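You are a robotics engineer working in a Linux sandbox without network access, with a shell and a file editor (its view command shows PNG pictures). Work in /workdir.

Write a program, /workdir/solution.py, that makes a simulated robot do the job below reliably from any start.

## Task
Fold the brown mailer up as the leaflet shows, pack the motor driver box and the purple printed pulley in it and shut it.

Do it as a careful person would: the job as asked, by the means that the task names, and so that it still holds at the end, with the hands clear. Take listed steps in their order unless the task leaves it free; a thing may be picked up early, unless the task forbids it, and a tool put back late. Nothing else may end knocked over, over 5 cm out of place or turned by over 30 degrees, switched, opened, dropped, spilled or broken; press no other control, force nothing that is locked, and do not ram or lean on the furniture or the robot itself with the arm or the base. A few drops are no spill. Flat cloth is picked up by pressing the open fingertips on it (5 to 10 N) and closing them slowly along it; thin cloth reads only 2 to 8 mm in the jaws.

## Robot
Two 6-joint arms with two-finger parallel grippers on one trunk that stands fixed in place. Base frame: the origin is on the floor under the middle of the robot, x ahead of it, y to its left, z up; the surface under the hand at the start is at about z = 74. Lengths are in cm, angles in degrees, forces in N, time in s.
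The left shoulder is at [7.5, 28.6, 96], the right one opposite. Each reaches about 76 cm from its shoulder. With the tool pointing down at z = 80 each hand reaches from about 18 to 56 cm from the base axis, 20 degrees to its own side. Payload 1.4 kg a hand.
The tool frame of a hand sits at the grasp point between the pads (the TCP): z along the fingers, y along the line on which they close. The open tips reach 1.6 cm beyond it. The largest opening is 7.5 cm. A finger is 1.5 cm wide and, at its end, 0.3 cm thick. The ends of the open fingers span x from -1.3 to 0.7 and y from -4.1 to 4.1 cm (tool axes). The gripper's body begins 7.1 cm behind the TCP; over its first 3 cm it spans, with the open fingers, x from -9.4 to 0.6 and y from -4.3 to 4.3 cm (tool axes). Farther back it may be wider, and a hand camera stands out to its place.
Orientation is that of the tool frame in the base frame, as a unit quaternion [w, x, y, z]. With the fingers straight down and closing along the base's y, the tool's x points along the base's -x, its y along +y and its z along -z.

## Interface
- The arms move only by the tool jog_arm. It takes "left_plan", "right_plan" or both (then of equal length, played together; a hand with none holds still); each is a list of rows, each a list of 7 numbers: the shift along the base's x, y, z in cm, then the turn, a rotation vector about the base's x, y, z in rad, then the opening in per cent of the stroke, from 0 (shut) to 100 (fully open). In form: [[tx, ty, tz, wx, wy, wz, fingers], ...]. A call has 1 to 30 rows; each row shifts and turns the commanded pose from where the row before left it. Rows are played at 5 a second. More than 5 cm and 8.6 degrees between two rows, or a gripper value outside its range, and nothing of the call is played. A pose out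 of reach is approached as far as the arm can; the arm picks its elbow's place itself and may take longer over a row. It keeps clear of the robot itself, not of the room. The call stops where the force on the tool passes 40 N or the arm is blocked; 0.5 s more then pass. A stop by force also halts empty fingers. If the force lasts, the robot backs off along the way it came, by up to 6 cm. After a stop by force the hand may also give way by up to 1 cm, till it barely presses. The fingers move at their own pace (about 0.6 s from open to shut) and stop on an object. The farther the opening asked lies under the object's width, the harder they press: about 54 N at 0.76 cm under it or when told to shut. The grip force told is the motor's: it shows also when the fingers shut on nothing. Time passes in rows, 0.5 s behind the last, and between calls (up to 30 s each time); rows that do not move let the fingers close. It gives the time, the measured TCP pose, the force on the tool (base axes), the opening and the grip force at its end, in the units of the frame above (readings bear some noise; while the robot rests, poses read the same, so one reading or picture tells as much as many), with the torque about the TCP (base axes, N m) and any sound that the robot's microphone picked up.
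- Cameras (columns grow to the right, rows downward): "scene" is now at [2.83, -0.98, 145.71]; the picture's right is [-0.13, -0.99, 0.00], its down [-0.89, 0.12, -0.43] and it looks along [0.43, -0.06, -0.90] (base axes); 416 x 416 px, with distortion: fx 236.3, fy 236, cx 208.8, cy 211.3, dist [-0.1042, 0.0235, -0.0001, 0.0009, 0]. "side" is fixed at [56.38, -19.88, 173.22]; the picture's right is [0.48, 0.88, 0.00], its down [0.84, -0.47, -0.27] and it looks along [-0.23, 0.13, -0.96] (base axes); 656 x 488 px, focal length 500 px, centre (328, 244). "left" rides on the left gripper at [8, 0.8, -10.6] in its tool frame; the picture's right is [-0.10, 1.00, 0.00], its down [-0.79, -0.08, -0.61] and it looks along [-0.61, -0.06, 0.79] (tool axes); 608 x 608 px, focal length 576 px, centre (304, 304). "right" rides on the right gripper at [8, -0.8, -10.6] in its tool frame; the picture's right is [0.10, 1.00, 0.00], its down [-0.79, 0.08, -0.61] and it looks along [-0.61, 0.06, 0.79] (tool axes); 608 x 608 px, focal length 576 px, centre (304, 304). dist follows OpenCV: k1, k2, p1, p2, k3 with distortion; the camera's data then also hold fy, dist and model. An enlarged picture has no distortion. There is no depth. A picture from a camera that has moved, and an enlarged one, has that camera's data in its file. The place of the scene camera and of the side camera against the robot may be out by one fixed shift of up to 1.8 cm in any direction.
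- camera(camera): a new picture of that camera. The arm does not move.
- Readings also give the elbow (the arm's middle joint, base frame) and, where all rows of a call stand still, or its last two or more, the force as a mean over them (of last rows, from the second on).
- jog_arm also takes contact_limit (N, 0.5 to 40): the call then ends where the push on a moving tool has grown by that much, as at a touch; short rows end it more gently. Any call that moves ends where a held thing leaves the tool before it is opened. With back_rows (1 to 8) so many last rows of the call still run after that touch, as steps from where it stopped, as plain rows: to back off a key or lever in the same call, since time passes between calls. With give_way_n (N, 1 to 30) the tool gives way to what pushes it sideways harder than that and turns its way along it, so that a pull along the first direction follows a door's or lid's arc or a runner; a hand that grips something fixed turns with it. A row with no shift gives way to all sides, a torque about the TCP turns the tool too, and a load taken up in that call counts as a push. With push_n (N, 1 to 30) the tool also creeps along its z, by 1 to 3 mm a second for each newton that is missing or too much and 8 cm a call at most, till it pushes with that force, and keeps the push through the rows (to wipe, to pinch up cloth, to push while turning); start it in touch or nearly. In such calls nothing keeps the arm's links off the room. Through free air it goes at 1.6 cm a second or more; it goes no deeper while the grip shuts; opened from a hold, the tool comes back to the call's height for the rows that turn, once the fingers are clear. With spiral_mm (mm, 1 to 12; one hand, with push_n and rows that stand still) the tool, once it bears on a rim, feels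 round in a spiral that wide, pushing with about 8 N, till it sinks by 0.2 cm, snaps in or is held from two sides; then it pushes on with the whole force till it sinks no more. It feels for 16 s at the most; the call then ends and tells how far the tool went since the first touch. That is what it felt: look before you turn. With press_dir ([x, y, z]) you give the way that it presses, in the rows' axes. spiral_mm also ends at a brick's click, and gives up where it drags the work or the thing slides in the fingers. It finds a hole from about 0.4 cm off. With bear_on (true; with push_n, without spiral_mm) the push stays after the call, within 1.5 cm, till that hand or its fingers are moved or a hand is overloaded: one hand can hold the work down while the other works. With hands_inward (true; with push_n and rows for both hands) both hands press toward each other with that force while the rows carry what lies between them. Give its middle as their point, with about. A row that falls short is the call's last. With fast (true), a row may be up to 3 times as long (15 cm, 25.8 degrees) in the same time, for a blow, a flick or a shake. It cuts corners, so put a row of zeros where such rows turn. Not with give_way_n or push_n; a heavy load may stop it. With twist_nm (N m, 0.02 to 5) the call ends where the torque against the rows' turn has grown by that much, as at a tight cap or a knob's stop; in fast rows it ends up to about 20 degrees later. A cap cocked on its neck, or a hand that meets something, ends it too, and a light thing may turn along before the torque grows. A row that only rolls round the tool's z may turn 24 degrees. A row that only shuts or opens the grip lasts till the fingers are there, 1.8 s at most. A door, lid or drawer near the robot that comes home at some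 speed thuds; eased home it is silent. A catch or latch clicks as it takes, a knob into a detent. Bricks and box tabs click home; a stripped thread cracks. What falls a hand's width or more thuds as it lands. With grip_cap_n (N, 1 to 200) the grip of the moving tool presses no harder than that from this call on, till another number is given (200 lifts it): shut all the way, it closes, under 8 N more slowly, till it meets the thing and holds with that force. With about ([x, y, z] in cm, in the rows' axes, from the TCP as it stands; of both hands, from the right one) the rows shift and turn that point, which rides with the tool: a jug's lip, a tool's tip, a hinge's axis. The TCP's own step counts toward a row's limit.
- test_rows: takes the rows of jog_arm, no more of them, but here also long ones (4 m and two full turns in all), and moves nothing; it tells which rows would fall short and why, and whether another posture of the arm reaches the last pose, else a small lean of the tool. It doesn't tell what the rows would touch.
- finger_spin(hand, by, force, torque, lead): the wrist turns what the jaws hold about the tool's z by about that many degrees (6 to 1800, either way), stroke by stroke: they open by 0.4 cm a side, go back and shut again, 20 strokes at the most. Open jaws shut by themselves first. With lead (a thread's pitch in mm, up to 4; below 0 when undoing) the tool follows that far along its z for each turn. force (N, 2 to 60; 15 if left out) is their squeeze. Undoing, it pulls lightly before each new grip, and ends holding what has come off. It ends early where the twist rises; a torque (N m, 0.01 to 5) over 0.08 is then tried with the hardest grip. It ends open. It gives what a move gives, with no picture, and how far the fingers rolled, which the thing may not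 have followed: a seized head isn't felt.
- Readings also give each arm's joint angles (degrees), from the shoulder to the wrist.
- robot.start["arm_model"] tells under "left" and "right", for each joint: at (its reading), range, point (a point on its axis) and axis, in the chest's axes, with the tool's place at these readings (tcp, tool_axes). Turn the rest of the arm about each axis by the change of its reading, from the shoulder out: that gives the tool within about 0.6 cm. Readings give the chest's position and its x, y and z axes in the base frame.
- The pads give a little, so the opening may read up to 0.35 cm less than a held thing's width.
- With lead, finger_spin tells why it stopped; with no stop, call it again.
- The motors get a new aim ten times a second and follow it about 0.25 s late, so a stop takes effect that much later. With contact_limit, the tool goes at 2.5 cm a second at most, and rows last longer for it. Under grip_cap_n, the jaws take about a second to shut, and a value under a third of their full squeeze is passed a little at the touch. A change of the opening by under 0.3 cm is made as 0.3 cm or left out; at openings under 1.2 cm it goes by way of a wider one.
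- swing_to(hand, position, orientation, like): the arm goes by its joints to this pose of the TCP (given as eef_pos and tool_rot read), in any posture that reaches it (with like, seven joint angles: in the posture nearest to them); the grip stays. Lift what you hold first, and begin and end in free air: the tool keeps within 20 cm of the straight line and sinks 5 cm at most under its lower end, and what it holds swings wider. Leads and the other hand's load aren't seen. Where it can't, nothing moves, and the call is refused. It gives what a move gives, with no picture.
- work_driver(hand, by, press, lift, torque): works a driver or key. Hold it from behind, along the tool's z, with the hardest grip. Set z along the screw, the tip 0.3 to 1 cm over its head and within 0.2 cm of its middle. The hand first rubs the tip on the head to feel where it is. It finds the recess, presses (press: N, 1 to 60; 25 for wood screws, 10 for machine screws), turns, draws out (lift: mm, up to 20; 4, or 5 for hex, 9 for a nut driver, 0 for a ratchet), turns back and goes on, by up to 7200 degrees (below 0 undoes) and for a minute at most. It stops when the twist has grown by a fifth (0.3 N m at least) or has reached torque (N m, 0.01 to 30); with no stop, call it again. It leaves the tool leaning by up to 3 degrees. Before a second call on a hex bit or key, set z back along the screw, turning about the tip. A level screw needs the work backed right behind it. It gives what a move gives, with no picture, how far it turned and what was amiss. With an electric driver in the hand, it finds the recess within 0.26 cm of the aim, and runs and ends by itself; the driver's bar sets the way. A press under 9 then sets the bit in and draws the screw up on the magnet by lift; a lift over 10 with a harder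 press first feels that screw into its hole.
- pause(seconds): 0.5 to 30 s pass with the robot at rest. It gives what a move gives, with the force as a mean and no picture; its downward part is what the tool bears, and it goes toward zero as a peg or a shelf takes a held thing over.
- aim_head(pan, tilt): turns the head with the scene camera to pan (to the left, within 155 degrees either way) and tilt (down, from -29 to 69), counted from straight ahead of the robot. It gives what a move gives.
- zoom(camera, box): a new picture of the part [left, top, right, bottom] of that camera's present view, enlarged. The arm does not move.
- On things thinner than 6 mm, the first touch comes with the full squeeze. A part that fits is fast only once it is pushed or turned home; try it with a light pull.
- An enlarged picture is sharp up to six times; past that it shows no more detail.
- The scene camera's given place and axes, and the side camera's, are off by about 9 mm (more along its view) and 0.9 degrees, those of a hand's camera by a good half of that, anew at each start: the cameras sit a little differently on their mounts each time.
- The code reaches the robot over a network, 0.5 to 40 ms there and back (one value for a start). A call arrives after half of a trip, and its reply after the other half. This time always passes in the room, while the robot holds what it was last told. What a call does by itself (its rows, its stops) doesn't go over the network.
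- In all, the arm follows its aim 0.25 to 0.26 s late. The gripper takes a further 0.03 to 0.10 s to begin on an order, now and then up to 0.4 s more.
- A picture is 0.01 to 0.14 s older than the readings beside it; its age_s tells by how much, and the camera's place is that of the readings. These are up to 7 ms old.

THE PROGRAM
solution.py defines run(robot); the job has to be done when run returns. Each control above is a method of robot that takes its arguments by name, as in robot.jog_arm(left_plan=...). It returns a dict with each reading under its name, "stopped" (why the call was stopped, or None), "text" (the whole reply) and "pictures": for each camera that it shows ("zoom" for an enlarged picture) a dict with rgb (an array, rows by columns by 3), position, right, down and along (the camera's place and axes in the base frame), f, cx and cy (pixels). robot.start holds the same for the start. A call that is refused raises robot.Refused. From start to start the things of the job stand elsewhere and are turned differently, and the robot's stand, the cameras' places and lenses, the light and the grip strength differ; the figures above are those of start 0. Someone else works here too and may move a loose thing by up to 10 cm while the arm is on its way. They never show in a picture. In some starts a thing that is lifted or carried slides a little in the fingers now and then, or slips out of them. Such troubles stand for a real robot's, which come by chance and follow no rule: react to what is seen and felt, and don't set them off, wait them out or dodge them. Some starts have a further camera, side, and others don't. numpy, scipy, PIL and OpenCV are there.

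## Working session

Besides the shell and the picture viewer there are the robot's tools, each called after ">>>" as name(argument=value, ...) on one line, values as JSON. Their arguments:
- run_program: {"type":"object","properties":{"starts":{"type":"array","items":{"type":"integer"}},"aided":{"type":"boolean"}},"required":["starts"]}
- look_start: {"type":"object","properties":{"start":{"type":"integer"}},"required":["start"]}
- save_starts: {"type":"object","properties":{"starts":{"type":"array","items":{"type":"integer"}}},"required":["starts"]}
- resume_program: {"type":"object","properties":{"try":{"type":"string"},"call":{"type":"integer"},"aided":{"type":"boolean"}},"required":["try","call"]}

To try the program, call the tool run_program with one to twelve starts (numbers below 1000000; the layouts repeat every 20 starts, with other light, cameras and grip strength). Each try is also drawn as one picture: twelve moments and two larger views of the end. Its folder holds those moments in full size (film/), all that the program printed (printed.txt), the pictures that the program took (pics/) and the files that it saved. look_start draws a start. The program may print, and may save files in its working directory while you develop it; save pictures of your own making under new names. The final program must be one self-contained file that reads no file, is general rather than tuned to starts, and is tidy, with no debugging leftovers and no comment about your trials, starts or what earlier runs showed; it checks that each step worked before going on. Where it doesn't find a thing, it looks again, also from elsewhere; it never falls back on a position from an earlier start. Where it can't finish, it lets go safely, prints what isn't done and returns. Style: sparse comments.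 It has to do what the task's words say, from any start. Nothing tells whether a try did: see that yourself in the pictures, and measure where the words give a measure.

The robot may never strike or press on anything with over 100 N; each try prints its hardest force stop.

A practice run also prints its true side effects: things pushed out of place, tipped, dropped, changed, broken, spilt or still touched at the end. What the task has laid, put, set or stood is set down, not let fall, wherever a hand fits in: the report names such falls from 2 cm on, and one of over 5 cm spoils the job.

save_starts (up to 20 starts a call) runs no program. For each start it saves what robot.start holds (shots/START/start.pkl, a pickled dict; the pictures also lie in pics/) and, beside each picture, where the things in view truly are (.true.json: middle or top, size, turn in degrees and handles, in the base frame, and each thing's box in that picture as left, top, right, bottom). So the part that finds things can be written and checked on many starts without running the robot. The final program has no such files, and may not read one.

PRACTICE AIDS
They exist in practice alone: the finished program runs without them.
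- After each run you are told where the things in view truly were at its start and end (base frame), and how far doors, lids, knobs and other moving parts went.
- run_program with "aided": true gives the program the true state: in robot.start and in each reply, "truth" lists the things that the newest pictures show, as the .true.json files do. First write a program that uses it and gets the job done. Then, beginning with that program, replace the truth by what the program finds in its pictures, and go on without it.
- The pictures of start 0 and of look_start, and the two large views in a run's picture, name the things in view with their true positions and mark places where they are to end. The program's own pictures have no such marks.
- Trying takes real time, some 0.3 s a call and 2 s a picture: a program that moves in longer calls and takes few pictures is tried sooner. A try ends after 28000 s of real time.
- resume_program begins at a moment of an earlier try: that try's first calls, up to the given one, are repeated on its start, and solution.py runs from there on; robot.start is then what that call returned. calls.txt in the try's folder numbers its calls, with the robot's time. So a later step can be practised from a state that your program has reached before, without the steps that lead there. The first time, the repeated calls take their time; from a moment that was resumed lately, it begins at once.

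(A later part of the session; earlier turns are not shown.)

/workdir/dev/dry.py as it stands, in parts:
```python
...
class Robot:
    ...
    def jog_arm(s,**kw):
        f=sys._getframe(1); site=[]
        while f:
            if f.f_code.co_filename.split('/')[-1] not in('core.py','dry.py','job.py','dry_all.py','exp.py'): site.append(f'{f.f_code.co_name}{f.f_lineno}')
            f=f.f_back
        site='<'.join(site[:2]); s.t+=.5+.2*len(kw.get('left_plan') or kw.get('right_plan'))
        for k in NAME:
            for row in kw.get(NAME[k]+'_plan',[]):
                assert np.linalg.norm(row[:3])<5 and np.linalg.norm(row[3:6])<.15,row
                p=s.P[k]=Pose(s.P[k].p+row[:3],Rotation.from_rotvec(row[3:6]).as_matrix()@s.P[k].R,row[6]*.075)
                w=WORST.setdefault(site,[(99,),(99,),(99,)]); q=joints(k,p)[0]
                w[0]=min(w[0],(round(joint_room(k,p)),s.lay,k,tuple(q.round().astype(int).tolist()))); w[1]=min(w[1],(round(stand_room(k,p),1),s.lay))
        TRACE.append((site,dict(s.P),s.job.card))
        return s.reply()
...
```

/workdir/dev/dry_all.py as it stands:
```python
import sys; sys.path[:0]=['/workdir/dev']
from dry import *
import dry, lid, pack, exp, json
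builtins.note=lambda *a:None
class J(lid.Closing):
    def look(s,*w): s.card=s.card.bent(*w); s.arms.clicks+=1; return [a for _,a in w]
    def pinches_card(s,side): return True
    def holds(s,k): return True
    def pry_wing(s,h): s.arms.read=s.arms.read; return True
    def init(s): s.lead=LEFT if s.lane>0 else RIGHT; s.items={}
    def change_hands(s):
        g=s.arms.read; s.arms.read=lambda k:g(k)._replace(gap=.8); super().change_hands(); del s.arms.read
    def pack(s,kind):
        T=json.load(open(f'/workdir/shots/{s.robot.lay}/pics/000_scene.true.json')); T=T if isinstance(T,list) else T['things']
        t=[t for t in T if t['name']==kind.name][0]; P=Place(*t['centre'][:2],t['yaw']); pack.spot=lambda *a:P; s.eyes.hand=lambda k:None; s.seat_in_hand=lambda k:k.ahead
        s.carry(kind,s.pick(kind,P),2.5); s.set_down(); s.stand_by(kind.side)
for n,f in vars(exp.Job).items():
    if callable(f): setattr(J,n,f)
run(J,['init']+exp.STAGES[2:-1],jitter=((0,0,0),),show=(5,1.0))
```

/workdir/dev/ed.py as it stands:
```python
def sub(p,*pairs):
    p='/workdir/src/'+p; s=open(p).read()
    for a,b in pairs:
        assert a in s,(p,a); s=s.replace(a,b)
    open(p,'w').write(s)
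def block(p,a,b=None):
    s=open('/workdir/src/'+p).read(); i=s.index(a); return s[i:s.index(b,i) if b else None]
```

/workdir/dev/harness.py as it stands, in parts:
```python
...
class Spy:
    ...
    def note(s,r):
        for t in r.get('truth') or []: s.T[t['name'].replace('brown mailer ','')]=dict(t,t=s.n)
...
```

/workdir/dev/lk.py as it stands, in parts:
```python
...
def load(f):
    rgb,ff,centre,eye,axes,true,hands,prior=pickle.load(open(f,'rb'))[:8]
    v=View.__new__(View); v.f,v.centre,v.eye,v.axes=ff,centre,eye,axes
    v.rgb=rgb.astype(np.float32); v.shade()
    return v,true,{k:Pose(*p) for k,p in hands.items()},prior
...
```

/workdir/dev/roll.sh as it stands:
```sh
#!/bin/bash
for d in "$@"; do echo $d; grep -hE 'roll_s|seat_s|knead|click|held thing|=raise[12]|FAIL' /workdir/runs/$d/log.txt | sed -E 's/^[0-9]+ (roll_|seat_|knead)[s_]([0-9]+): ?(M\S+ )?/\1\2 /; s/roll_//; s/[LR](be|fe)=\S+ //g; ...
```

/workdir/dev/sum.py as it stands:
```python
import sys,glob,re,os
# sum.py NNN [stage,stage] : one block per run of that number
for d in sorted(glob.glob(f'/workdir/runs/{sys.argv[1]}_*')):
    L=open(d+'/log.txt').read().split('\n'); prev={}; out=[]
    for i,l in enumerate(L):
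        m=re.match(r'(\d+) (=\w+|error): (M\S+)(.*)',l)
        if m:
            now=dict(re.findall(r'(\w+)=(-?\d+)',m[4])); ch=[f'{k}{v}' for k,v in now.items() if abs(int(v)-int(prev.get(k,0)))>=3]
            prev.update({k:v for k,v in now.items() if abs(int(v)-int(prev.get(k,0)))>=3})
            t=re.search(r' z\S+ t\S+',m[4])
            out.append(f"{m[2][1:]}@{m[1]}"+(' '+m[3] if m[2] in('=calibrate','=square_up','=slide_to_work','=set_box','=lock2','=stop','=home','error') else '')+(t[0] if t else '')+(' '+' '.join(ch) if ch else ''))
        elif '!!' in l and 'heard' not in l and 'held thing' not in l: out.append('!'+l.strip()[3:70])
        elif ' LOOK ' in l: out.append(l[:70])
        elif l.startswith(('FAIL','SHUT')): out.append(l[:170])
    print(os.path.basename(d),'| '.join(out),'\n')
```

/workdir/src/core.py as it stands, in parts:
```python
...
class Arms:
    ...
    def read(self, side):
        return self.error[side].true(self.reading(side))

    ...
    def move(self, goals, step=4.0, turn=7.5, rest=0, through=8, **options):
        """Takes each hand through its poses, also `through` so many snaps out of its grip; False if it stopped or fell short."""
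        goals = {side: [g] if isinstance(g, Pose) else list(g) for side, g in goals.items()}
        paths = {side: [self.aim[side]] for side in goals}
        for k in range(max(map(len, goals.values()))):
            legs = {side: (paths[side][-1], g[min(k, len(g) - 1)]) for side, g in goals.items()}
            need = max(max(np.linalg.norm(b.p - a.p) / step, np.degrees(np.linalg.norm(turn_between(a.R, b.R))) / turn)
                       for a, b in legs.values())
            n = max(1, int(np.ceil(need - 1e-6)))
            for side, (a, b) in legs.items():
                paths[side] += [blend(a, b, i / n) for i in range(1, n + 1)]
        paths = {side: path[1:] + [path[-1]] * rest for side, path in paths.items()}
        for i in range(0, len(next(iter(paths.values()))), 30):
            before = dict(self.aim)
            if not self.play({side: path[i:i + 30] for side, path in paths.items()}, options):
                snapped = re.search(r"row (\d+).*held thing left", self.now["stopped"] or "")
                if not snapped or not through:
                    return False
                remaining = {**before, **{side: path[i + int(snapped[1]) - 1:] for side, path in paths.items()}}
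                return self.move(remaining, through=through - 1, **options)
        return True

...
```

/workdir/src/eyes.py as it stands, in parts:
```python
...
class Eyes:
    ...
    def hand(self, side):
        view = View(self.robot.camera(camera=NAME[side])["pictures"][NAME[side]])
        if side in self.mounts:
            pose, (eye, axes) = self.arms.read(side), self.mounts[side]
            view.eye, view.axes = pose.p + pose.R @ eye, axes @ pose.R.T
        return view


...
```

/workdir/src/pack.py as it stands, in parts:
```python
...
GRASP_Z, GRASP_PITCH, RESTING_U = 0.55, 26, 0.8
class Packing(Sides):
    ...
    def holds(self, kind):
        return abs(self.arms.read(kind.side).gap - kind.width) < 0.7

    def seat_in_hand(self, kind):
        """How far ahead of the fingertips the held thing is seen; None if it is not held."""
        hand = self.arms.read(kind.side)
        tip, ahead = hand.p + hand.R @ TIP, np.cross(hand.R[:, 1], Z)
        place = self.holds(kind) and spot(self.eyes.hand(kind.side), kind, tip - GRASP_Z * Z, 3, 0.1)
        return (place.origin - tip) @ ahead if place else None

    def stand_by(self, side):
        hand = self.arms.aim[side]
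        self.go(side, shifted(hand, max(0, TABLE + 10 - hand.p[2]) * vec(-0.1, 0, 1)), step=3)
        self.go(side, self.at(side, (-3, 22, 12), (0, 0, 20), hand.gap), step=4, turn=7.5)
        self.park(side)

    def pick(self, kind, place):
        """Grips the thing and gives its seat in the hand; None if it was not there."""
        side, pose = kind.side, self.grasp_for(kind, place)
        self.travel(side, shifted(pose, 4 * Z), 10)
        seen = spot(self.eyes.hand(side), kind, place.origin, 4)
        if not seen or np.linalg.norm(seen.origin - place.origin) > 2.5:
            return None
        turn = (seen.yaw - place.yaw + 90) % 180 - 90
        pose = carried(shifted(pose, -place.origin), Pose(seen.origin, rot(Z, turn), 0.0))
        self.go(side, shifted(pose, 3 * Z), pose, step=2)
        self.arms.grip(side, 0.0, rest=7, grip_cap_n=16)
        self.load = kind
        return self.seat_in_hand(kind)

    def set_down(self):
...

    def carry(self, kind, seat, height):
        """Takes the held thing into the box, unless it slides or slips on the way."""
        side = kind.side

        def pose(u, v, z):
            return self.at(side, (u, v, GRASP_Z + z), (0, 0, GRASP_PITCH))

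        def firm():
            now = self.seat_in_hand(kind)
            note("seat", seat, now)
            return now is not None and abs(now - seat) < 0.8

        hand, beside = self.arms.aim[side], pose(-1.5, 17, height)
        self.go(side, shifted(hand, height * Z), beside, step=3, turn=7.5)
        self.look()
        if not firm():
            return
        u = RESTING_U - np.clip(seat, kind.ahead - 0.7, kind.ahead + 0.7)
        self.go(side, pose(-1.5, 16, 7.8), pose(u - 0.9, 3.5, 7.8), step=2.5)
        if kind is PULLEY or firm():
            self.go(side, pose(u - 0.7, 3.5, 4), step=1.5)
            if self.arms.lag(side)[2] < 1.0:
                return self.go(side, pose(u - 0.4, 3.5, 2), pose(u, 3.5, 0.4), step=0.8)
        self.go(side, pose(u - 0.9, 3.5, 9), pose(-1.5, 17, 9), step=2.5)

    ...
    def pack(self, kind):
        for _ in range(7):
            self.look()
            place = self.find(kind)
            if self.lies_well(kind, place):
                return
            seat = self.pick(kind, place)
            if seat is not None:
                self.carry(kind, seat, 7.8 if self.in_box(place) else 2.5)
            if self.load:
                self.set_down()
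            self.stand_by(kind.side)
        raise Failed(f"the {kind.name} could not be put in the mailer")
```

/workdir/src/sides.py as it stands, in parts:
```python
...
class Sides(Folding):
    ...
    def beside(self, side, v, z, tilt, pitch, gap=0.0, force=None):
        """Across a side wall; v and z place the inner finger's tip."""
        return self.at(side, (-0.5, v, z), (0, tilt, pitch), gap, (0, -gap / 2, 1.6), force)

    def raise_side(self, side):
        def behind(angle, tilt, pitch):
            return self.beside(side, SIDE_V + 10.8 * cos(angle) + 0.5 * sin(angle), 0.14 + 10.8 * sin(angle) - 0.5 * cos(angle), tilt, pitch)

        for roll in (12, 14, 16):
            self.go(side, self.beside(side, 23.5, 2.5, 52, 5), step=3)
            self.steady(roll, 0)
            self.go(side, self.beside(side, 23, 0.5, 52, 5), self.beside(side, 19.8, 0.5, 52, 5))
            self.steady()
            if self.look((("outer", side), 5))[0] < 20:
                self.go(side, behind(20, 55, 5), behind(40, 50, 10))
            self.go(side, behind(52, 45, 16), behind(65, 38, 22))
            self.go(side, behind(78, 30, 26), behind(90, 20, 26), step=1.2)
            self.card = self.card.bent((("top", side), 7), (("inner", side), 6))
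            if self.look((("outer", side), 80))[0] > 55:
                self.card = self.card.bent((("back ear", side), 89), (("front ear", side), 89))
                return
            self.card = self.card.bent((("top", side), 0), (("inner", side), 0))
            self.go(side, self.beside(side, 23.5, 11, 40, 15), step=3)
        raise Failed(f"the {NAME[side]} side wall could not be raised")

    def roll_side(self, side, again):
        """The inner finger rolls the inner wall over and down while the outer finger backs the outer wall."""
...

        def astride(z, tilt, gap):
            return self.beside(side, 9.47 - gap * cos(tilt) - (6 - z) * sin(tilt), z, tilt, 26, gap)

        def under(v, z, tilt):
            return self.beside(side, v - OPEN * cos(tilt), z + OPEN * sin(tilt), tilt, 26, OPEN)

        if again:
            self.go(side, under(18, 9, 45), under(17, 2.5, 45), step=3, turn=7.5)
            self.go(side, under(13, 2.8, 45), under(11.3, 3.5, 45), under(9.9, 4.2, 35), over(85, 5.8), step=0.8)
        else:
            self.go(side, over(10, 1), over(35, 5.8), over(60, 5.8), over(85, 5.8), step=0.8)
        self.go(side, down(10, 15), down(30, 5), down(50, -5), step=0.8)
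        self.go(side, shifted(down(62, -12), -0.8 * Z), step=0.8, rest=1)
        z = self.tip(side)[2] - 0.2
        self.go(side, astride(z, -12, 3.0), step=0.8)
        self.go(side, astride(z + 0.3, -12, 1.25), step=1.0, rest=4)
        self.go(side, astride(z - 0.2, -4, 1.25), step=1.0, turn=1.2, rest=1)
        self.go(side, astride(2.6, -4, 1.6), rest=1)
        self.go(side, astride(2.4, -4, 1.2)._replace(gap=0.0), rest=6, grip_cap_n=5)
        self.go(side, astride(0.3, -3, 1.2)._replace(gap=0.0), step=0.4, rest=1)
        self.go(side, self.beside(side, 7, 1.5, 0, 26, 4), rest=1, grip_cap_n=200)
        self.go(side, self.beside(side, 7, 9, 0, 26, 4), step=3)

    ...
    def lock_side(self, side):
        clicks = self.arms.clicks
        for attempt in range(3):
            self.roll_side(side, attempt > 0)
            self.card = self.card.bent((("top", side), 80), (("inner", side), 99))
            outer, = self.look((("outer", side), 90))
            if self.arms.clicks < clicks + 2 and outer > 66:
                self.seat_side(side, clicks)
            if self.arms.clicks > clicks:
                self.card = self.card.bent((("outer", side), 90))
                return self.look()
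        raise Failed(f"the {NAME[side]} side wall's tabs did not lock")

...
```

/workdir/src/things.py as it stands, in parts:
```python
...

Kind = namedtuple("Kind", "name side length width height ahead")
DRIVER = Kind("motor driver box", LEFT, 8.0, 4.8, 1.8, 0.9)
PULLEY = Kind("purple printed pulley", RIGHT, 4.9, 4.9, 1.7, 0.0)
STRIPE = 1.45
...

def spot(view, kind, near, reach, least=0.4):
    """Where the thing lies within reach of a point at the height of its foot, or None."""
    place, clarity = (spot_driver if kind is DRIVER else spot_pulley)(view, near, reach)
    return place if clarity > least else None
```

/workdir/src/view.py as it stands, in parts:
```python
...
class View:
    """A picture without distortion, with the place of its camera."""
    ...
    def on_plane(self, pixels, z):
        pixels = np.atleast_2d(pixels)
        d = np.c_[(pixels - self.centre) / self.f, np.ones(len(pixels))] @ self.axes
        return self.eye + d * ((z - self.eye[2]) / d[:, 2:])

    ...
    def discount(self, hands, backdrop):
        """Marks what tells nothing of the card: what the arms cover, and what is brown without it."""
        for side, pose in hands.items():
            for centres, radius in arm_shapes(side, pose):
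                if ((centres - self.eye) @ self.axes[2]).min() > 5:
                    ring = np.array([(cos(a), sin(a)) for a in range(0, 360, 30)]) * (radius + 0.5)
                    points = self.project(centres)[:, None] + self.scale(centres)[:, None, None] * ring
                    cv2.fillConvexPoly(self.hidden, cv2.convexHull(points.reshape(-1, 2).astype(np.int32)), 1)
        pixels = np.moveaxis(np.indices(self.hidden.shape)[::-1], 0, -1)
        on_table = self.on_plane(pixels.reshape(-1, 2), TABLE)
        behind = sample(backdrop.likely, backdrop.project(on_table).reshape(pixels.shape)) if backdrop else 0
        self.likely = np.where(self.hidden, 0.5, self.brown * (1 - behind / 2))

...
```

View /workdir/v/a.png

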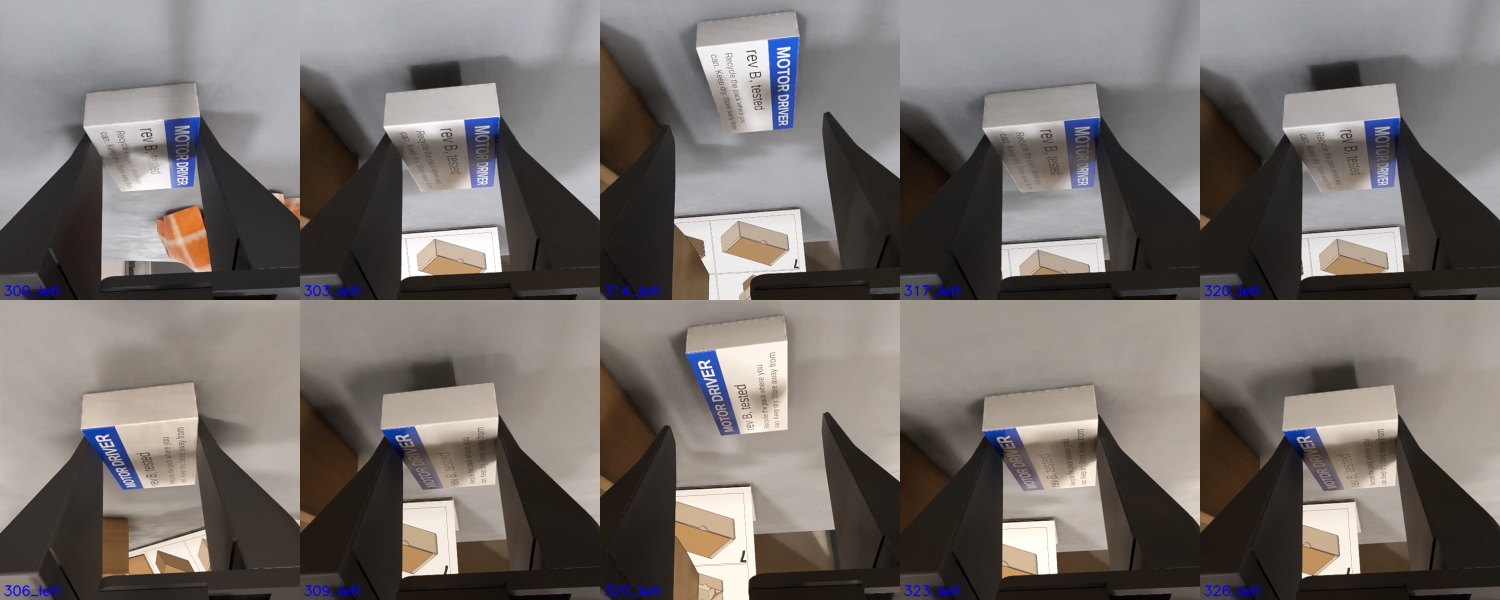

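```bash
cd /workdir/runs; python3 - <<'E'
import cv2,numpy as np,glob
def det(f):
    rgb=cv2.GaussianBlur(cv2.imread(f)[:,:,::-1].astype(np.float32),(0,0),0.9); l=np.log(rgb[...,0]+rgb[...,1]+30)
    return (l-cv2.GaussianBlur(l,(0,0),4))[180:400,194:414]
def cmp(a,b):
    m=cv2.matchTemplate(det(b),det(a)[50:-50,50:-50],cv2.TM_CCOEFF_NORMED); return tuple(np.array(np.unravel_index(m.argmax(),m.shape))-50),round(float(m.max()),2)
for d,pairs in (('083_start12',((300,303),(317,320))),('083_start4',((306,309),(323,326))),('080_start18',((375,378),(391,403),(378,391)))):
    print(d,[cmp(*(f'{d}/pics/{k}_left.png' for k in p)) for p in pairs])
for d in ('083_start1','083_start2','083_start3'):
    for side,n in (('left',3),('right',2)):
        fs=sorted(glob.glob(f'{d}/pics/*_{side}.png'))[-n:]; print(d,side,[cmp(fs[0],f) for f in fs[1:]])
E
sed -n 60,129p ../src/eyes.py | grep -n -A14 'def hand'
```

```text
083_start12 [((np.int64(0), np.int64(0)), 0.93), ((np.int64(0), np.int64(0)), 0.99)]
083_start4 [((np.int64(0), np.int64(0)), 0.78), ((np.int64(0), np.int64(0)), 0.93)]
080_start18 [((np.int64(0), np.int64(0)), 0.63), ((np.int64(-3), np.int64(0)), 0.88), ((np.int64(12), np.int64(-1)), 0.38)]
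083_start1 left [((np.int64(0), np.int64(0)), 0.95), ((np.int64(0), np.int64(0)), 0.79)]
083_start1 right [((np.int64(0), np.int64(0)), 0.94)]
083_start2 left [((np.int64(0), np.int64(0)), 0.97), ((np.int64(0), np.int64(0)), 0.91)]
083_start2 right [((np.int64(0), np.int64(0)), 0.93)]
083_start3 left [((np.int64(0), np.int64(0)), 0.89), ((np.int64(0), np.int64(0)), 0.84)]
083_start3 right [((np.int64(0), np.int64(0)), 0.9)]
47:    def hand(self, side):
48-        view = View(self.robot.camera(camera=NAME[side])["pictures"][NAME[side]])
49-        if side in self.mounts:
50-            pose, (eye, axes) = self.arms.read(side), self.mounts[side]
51-            view.eye, view.axes = pose.p + pose.R @ eye, axes @ pose.R.T
52-        return view
53-
54-
55-def locate(view, card, reach, yaws):
56-    """Shifts and turns the card to where its outline holds the brown best; also gives how well (up to 1)."""
57-    cell, half = 0.6, 62
58-    n = half + int(reach / cell)
59-    brown = view.overhead(view.likely, card.place.origin, n, cell)
60-    best = (-np.inf,)
61-    for yaw in yaws:
```

```bash
cd /workdir/dev; python3 - <<'E'
from ed import *
sub('things.py',("def spot(view, kind, near, reach, least=0.4):","def spot(view, kind, near, reach):"),("clarity > least","clarity > 0.4"))
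sub('pack.py',(block('pack.py',"    def seat_in_hand","    def stand_by"),
'''    def between_fingers(self, side):
        """The fine detail that the hand's camera shows of what the hand holds."""
        view = self.eyes.hand(side)
        column, row = view.centre.astype(int)
        return (view.light - cv2.GaussianBlur(view.light, (0, 0), 4))[row - 124:row + 96, column - 110:column + 110]

'''),
('''"""Grips the thing and gives its seat in the hand; None if it was not there."""''','''"""Grips the thing; False if it was not there."""'''),
("> 2.5:\n            return None","> 2.5:\n            return False"),
("        return self.seat_in_hand(kind)\n","        return self.holds(kind)\n"),
("def carry(self, kind, seat, height):","def carry(self, kind, height):"),
("        side = kind.side\n\n        def pose(u, v, z):","        side, u = kind.side, RESTING_U - kind.ahead\n        gripped = self.between_fingers(side)[50:-50, 50:-50]\n\n        def pose(u, v, z):"),
(block('pack.py',"            now = self.seat_in_hand(kind)","\n        hand, beside"),
"""            match = cv2.matchTemplate(self.between_fingers(side), gripped, cv2.TM_CCOEFF_NORMED)
            slide = np.hypot(*np.subtract(np.unravel_index(match.argmax(), match.shape), 50))
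            note("seat", slide, match.max())
            return self.holds(kind) and slide < kind.play
"""),
("        u = RESTING_U - np.clip(seat, kind.ahead - 0.7, kind.ahead + 0.7)\n",""),
("if kind is PULLEY or firm():","if firm():"),
("""            seat = self.pick(kind, place)
            if seat is not None:
                self.carry(kind, seat, 7.8""","""            if self.pick(kind, place):
                self.carry(kind, 7.8"""))
sub('things.py',("height ahead\")","height ahead play\")"),("1.8, 0.9)","1.8, 0.9, 18)"),("1.7, 0.0)","1.7, 0.0, 40)"))
s=open('dry_all.py').read().replace("s.seat_in_hand=lambda k:k.ahead","s.between_fingers=lambda k:NOISE").replace("s.carry(kind,s.pick(kind,P),2.5)","s.pick(kind,P); s.carry(kind,2.5)").replace("builtins.note=","NOISE=np.random.rand(220,220).astype(np.float32)\nbuiltins.note=")
open('dry_all.py','w').write(s)
E
OMP_NUM_THREADS=1 python3 dry_all.py | tail -5; python3 sum.py 083 | sed -E 's/ ?[LR](be|fe|inner|outer|top)-?[0-9]+//g' | cut -c1-900
```

```text
time 412
083_start1 calibrate@55 M33.2,3.5,-18| choose_lane@62| square_up@75 M30.5,4.5,-4| take_wing@97 Lwing48| slide_to_work@107 M35.1,3.1,4 back28 Lwing24| raise_back@127 back90| raise_front@145 back84 front88| set_box@149 M37.4,4.5,2| ears1@167 back76| nudge1@172 back90| raise1@182 back85| lock1@197 back88| change_hands@208| ears2@226| raise2@236| lock2@251 M38.4,5.0,1| pack1@281| pack2@304| wing1@327 Rwing87| wing2@350 Lwing90| stop@356 M35.2,0.7,1| tuck@365 tuck38| close@389 back91 lid91 tuck88| SHUT True| home@394 M35.5,1.0,1 

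083_start12 calibrate@53 M40.8,1.6,-20| choose_lane@60| square_up@73 M31.3,3.3,-7| take_wing@95 Lwing49| slide_to_work@105 M34.0,1.5,1 back29 Lwing26 lid3| raise_back@125 back92| raise_front@143 back83 front88| set_box@147 M36.5,2.5,-2| ears1@165| nudge1@170 back92| raise1@180 back88| lock1@195| change_hands@206| ears2@224| raise2@234| lock2@249 M37.8,2.6,-3| FAIL pack116 pack115 Failed('the motor driver box could not be put in the mailer') 

083_start18 calibrate@57 M32.0,-2.1,-29| choose_lane@64| square_up@89 M29.7,-4.3,-5| take_wing@110 Rwing48| slide_to_work@120 M34.9,-3.4,-3 back29 Rwing24| raise_back@140 back90| raise_front@158 z0.1 t2 back85 front86| set_box@162 M37.6,-4.0,0| ears1@180 back78| nudge1@185 back91| raise1@195 back84| lock1@229| change_hands@240 back88| ears2@258 front89| raise2@268| lock2@284 M38.5,-4.9,0| FAIL pack116 pack115 Failed('the motor driver box could not be put in the mailer') 

083_start2 calibrate@53 M35.9,-9.9,0| choose_lane@60| square_up@73 M30.7,-5.2,3| take_wing@95 Rwing48| slide_to_work@105 M34.6,-2.3,-2 back28 Rwing24| raise_back@125 back91| raise_front@143 back83 front88| set_box@147 M37.1,-3.4,1| ears1@165 back80| nudge1@170 back92| raise1@180 back85| lock1@196 back88| change_hands@207| ears2@225| raise2@235| lock2@251 M38.5,-4.0,2| pack1@281| pack2@304| wing1@327 Lwing89| wing2@350 Rwing90| stop@356 M34.4,0.7,2| tuck@365 tuck37| close@389 back91 lid91 tuck88| SHUT True| home@394 M34.4,0.4,2 

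083_start3 calibrate@55 M30.6,7.0,-13| choose_lane@62| square_up@75 M29.7,8.0,-5| take_wing@97 Lwing48| slide_to_work@107 M34.0,7.1,4 back29 Lwing24| raise_back@127 back92| raise_front@145 back84 front88| set_box@149 M37.0,8.2,1| ears1@167 back81| nudge1@172 back92| raise1@182 back85| lock1@197 back88| change_hands@208| ears2@226| raise2@236| lock2@271 M38.7,8.7,2| pack1@301| pack2@324| wing1@347 Rwing88| wing2@370 Lwing88| stop@376 M33.8,0.5,1| tuck@385 tuck37| close@408 back91 lid91 tuck88| SHUT True| home@413 M34.0,0.7,1 

083_start4 !21 ["left OOR: row 4 (row 4: the arm would meet the robot's body; s| !33 ['left OOR: row 2 (row 2: joint 4 at its end (1 is at the should| !47 ["right OOR: row 3 (row 3: the arm would meet the robot's body; | calibrate@58 M24.8,11.4,-5| choose_lane@65| 67 LOOK hold d0.0 y0 q0.69| 69 LOOK hold d0.0 y0 q0.69| 71 LOOK hold d0.1 y0 q0.63| 73 LOOK hold d0.1 y0 q0.63| square_up@78 M25.6,8.0,-1| take_wing@100 Lwing49| slide_to_work@110 M34.3,5.3,3 back29 Lwing24| raise_back@130 back90| raise_front@148 back84 front88| set_box@152 M36.3,6.5,0| ears1@170 back77| nudge1@175 back90| raise1@185 back84| lock1@200 back88| change_hands@211| ears2@229| raise2@239| lock2@254 M37.9,7.5,0| FAIL pack116 pack115 Failed('the motor driver box could not be put in the mailer') 
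```

```bash
cd /workdir/dev; W=1500 ./roll.sh 083_start18 | head -2; W=1500 ./roll.sh 083_start3 | tail -1; python3 lk.py 2 520 '083_start4/v/07[13]*'
```

```text
083_start18
== back=84 front=88;116 i12 o90 t77 (-7.1,5.6 w5.8);117 i40 t95 (-7.5,3.5 w4.0);118 i56 t97 (-8.0,2.3 w3.9);SNAP;120 i73 t89 (-8.4,2.4 w3.0);121 i113 t67 (-9.0,2.6 w1.4);SNAP;122 i110 t70 (-8.8,2.5 w1.1);123 i107 (-8.9,2.5 w1.6);124 i109 (-8.8,2.5 w1.2);125 (-8.9,1.3 w1.0);126 i90 o88 (-8.4,1.4 w4.0);127 i63 o52 t52 (-8.7,8.7 w4.0);113 (-14.2,5.2 w7.5);114 o77 (-7.4,5.1 w5.8);117 i79 o88 t66 (-7.7,3.1 w3.9);118 i86 t72 (-8.2,2.0 w3.9);120 i92 t75 (-8.6,2.0 w3.0);121 i112 o90 t68 (-9.0,2.2 w1.4);SNAP;122 i108 (-8.7,2.0 w1.3);123 i104 t71 (-8.7,2.3 w1.6);124 i112 t68 (-8.8,2.3 w1.0);125 i102 t78 (-8.9,1.6 w1.0);126 (-9.1,1.1 w4.0);127 (-9.0,8.8 w4.0);seat_134 (-8.8,9.0 w3.1);seat_135 (-8.7,6.6 w3.1);<click, click>;seat_137 i99 t80 (-8.9,6.0 w3.1);seat_140 (-8.9,8.8 w3.1)

(416, 416, 3)
```

View /workdir/v/a.png

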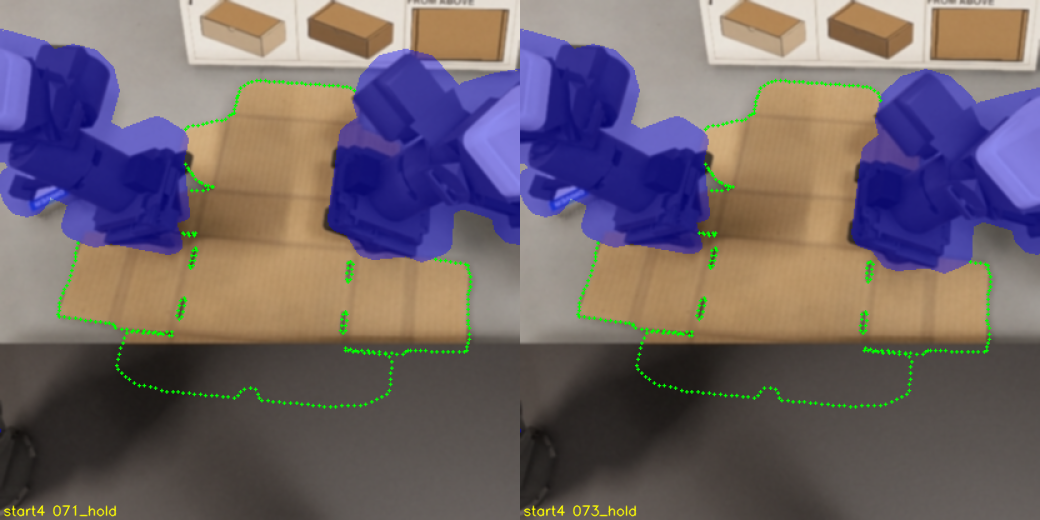

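```bash
cd /workdir/dev; W=2500 ./roll.sh 083_start3 | grep '==' | tail -1 | cut -c1-900; for s in 1 2 4 12; do W=2500 ./roll.sh 083_start$s | grep -oE ';121 .*;127 ' | sed -E 's/\([^)]*\)//g'; done; python3 - <<'E'
import pickle,glob,sys
sys.path[:0]=['/workdir/src','/workdir/dev']
from view import *
for f in [sorted(glob.glob(f'/workdir/runs/083_start{s}/v/*'))[1] for s in (1,2,3,4,12,18)]:
    rgb,F,c,eye,axes,*_=pickle.load(open(f,'rb')); v=View(dict(f=F,cx=c[0]+.5,cy=c[1]+.5,position=eye,right=axes[0],down=axes[1],along=axes[2],rgb=rgb)); o=[]
    for col in (60,200,350):
        l=cv2.GaussianBlur(v.light[:,col-8:col+8].mean(1),(1,5),1).ravel(); d=l[3:]-l[:-3]; r=230+d[230:].argmin()+1.5
        o.append(round(v.on_plane([col,r],96)[0,0],1))
    print(f[14:],o,eye.round(1))
E
```

```text
== back=89 front=88;116 i12 o90 t72 (-7.6,5.9 w5.8);117 i31 t100 (-7.3,3.7 w4.0);118 i44 (-7.8,3.3 w3.7);120 i52 (-8.1,3.5 w3.0);121 i96 t74 (-8.5,3.9 w1.6);SNAP;122 i105 t70 (-8.7,3.6 w1.2);123 i96 t75 (-8.6,3.6 w1.6);124 i107 (-8.8,3.6 w0.9);125 t72 (-8.8,3.5 w0.9);126 t70 (-9.2,2.1 w4.0);127 (-9.5,8.6 w4.0);seat_134 (-8.9,9.1 w3.1);seat_135 (-8.9,6.6 w3.1);seat_137 (-9.1,6.0 w3.1);seat_137 (-9.1,5.8 w3.1);seat_137 (-9.3,5.6 w3.1);seat_140 (-8.9,8.5 w3.1);113 (-14.5,5.4 w7.5);114 (-7.1,5.8 w5.8);117 (-7.9,2.9 w4.0);118 (-8.5,1.9 w4.0);120 (-9.0,1.5 w3.0);121 t72 (-8.9,1.9 w1.4);SNAP;122 i102 t79 (-8.9,1.5 w1.2);123 (-9.0,2.2 w1.6);124 (-8.9,2.4 w1.0);<click, click>;125 (-8.8,1.7 w1.0);126 i100 (-9.3,1.0 w4.0);127 (-9.5,8.9 w4.0);
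;121 i110 t70 ;SNAP;<click, click>;122 back=88 i100 t80 ;123 ;124 ;125 ;126 ;127 
;121 i110 t70 ;SNAP;122 i102 t79 ;123 ;<click, click>;124 ;125 ;126 i99 ;127 
;121 i111 t69 ;SNAP;122 i102 t78 ;123 ;124 ;<click, click>;125 ;126 back=88 i100 ;127 
;121 i111 t69 ;SNAP;<click, click>;122 i100 t80 ;123 ;124 ;125 ;126 ;127 
;121 i109 t69 ;SNAP;122 i104 t75 ;123 ;<click, click>;124 back=86 i101 t80 ;125 ;126 ;127 
;121 i103 t70 ;SNAP;122 i108 ;123 ;124 ;<click, click>;125 i101 t80 ;126 ;127 
;121 i106 t74 ;SNAP;122 i104 ;123 ;124 t76 ;125 ;126 ;127 
;121 i111 t69 ;SNAP;122 i101 t79 ;123 ;<click, click>;124 ;125 ;126 i99 ;127 
083_start1/v/064_hold.pkl [np.float64(14.9), np.float64(14.6), np.float64(14.4)] [  4.3   0.4 144.5]
083_start2/v/062_hold.pkl [np.float64(13.8), np.float64(13.5), np.float64(13.2)] [ -0.   -1.1 144.7]
083_start3/v/064_hold.pkl [np.float64(13.9), np.float64(14.0), np.float64(13.7)] [  2.6   2.3 144.5]
083_start4/v/067_hold.pkl [np.float64(13.8), np.float64(13.8), np.float64(13.9)] [  2.1   0.6 142.7]
083_start12/v/062_hold.pkl [np.float64(13.2), np.float64(13.7), np.float64(18.3)] [  1.7  -1.1 144.2]
083_start18/v/066_hold.pkl [np.float64(13.7), np.float64(13.9), np.float64(13.7)] [  4.2  -0.  143.5]
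```

```bash
cd /workdir; sed -n '/CK raise2/,$p' runs/083_start3/log.txt | sed -n '2,13p' | cut -c1-200; echo; sed -n '/CK raise2/,$p' runs/083_start12/log.txt | sed -n '2,13p' | cut -c1-200
```

```text
237 roll_s116: Rbe=90 Rinner=12 Router=90 Rtop=72 | r -0.6,-7.6,5.9 e-0.1,-0.5,0.2 r0,1,0 F-1,-2,2 w5.8 f-/Rinner*@0
238 roll_s117: Rinner=31 Rtop=100 | r -0.3,-7.3,3.7 e0.3,0.4,0.9 r2,-0,0 F-3,-5,2 w4.0 f+/Rfear0.1@1 f+/Router*@1 f+/Rtop*@2 f-/Rinner0.1@0
239 roll_s118: Rinner=44 | r -0.1,-7.8,3.3 e0.4,0.6,1.5 r2,-2,0 F-5,-5,7 w3.7 f+/Rfear0.3@2 f+/Rbear0.3@0 f+/Router*@2 f+/Rtop*@2 f-/Rinner0.1@0
240 roll_s120: Rinner=52 | r -0.1,-8.1,3.5 e0.5,0.4,0.1 r2,-1,-0 F-1,0,-1 w3.0 f+/Rfear0.3@2 f+/Router*@2 f+/Rtop*@2 f-/Rinner0.1@0
241 roll_s121: M38.4,8.5,1 Rfe=90 Rinner=96 Rtop=74 | r -0.3,-8.5,3.9 e0.5,0.9,0.4 r4,-1,-1 F2,-1,2 w1.6 f+/Rfear*@1 f+/Router*@1 f+/Rtop*@2 f+/Rinner0.1@2
   !! 242 ['stopped in row 8 (right hand): the held thing left the tool; the commanded pose is now the measured one']
243 roll_s122: M38.5,8.5,1 Rinner=105 Rtop=70 | r -0.1,-8.7,3.6 e0.7,0.4,0.7 r1,-1,-0 F2,2,3 w1.2 f+/Rfear0.1@1 f+/Rbear0.3@0 f+/Router*@1 f+/Rtop*@2 f+/Rinner0.3@3 f-/Rinner0.2@0
244 roll_s123: Rinner=96 Rtop=75 | r -0.3,-8.6,3.6 e0.6,0.4,0.9 r1,-1,-0 F-1,1,3 w1.6 f+/Rfear0.2@1 f+/Router*@1 f+/Rtop*@2 f+/Rinner0.3@3 f-/Rinner0.3@0
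245 roll_s124: M38.5,8.7,1 Rinner=107 | r -0.2,-8.8,3.6 e0.7,0.6,1.1 r1,-2,-0 F-1,-1,5 w0.9 f+/Rfear*@1 f+/Rbear0.2@0 f+/Router*@1 f+/Rtop*@2 f+/Rinner0.3@3 f-/Rinner0.2@0
246 roll_s125: Rtop=72 | r -0.1,-8.8,3.5 e0.7,0.6,3.2 r1,-2,-1 F-3,-2,15 w0.9 f+/Rfear0.0@1 f+/Rbear0.2@0 f+/Router*@1 f+/Rtop*@2 f+/Rinner0.3@3 f-/Rtop0.3@2 f-/Rinner0.2@0
247 roll_s126: Rtop=70 | r -1.0,-9.2,2.1 e-0.1,0.1,0.6 r1,0,0 F-2,-1,1 w4.0 
248 roll_s127: | r -0.9,-9.5,8.6 e0.0,-0.2,-0.4 r-0,1,0 F-0,0,-2 w4.0 

235 roll_s116: M37.7,2.4,-3 Rinner=12 Router=90 Rtop=73 | r -0.4,-7.4,5.9 e0.1,-0.3,0.3 r-0,0,0 F-0,-2,2 w5.8 f-/Rinner*@0
236 roll_s117: Rinner=33 Rtop=100 | r -0.0,-7.4,3.8 e0.4,0.4,0.9 r2,-1,0 F-0,-2,5 w4.0 f+/Rfear0.2@1 f+/Rbear0.3@0 f+/Router*@1 f+/Rtop*@2 f-/Rinner0.2@0
237 roll_s118: M37.8,2.4,-3 Rinner=51 | r 0.0,-8.0,2.8 e0.6,0.4,1.0 r1,-1,-0 F-1,-1,3 w3.9 f+/Router*@3 f+/Rtop*@3 f-/Rinner0.2@0
238 roll_s120: M37.8,2.5,-3 Rinner=64 Rtop=96 | r 0.1,-8.5,2.9 e0.6,0.4,-0.0 r1,-1,-1 F-1,0,-0 w3.0 f+/Router*@3 f+/Rtop*@3 f-/Rinner0.1@0
239 roll_s121: M37.9,2.6,-3 Rinner=111 Rtop=69 | r 0.0,-9.0,3.2 e0.7,0.7,0.2 r3,-1,-1 F2,-0,0 w1.3 f+/Rfear0.2@2 f+/Router*@2 f+/Rtop*@3 f+/Rinner0.3@4 f-/Rinner0.1@0
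   !! 240 ['stopped in row 4 (right hand): the held thing left the tool; the commanded pose is now the measured one']
241 roll_s122: M37.8,2.6,-3 Rinner=101 Rtop=79 | r 0.1,-9.1,2.8 e0.7,0.3,0.4 r0,-1,-0 F1,2,1 w1.1 f+/Rfear0.3@2 f+/Rbear0.3@1 f+/Router*@2 f+/Rtop*@3 f-/Rinner0.1@0
242 roll_s123: | r -0.3,-9.1,2.7 e0.3,0.0,0.1 r0,-1,-0 F0,1,-0 w1.6 f+/Router0.2@3 f+/Rtop0.3@3 f-/Rinner0.2@0
   !! 243 ['heard: click, click']
243 roll_s124: | r -0.3,-9.0,2.6 e0.2,0.3,0.1 r1,-0,-0 F0,1,0 w1.0 f+/Rfear0.2@3 f+/Rbear0.3@1 f+/Router*@2 f+/Rtop*@3 f-/Rfear0.3@0 f-/Rtop0.3@3 f-/Rinner*@0
244 roll_s125: | r -0.1,-9.0,1.9 e0.4,0.4,1.5 r1,-1,-0 F-5,-3,8 w1.0 f+/Rfear0.2@4 f+/Rbear0.3@2 f+/Router*@3 f+/Rtop*@4 f-/Rfear0.3@0 f-/Rtop0.2@3 f-/Rinner*@1
245 roll_s126: Rinner=99 | r -1.0,-9.7,1.0 e-0.5,-0.4,-0.5 r-1,1,0 F0,1,-2 w4.0 
```

```bash
cd /workdir/dev; python3 - <<'E'
from ed import *
sub('sides.py',(block('sides.py',"        def astride(z, tilt, gap):","        def under("),""),
("    def raise_side(self, side):",'''    def astride(self, side, z, tilt, gap):
        """Across a side wall, the outer finger against its top."""
        return self.beside(side, 9.47 - gap * cos(tilt) - (6 - z) * sin(tilt), z, tilt, 26, gap)

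    def raise_side(self, side):'''),
(block('sides.py',"        self.go(side, astride(z, -12, 3.0)","        self.go(side, self.beside(side, 7, 1.5"),
'''        self.go(side, self.astride(side, z, -12, 3.0), step=0.8)
        self.go(side, self.astride(side, z + 0.3, -12, 1.25), step=1.0, rest=4)
        self.go(side, self.astride(side, z - 0.2, -4, 1.25), step=1.0, turn=1.2, rest=1)

    def knead_side(self, side, clicks):
        """Rubs the inner wall down in a light grip, so that its tabs find their slots."""
        for squeeze in (6, 9):
            if self.arms.clicks < clicks + 2:
                self.go(side, self.astride(side, 2.0, -1, 1.8), rest=1)
                self.go(side, self.astride(side, 2.0, -3, 1.2)._replace(gap=0.0), rest=6, grip_cap_n=squeeze)
                self.go(side, self.astride(side, 0.3, -3, 1.2)._replace(gap=0.0), step=0.4, rest=1)
'''),
("        for attempt in range(3):\n            self.roll_side(side, attempt > 0)\n","        for attempt in range(5):\n            self.roll_side(side, attempt > 0)\n            self.knead_side(side, clicks)\n"))
sub('view.py',("""what the arms cover, and what is brown without it.""","""what the arms and the robot's beam cover, and what is brown without it."""),
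("        on_table = self.on_plane(pixels.reshape(-1, 2), TABLE)\n","        self.hidden[self.on_plane(pixels.reshape(-1, 2), 96)[:, 0].reshape(self.hidden.shape) < 14.4] = 1\n        on_table = self.on_plane(pixels.reshape(-1, 2), TABLE)\n"))
E
OMP_NUM_THREADS=1 python3 dry_all.py | tail -5
```

```text
time 421
```

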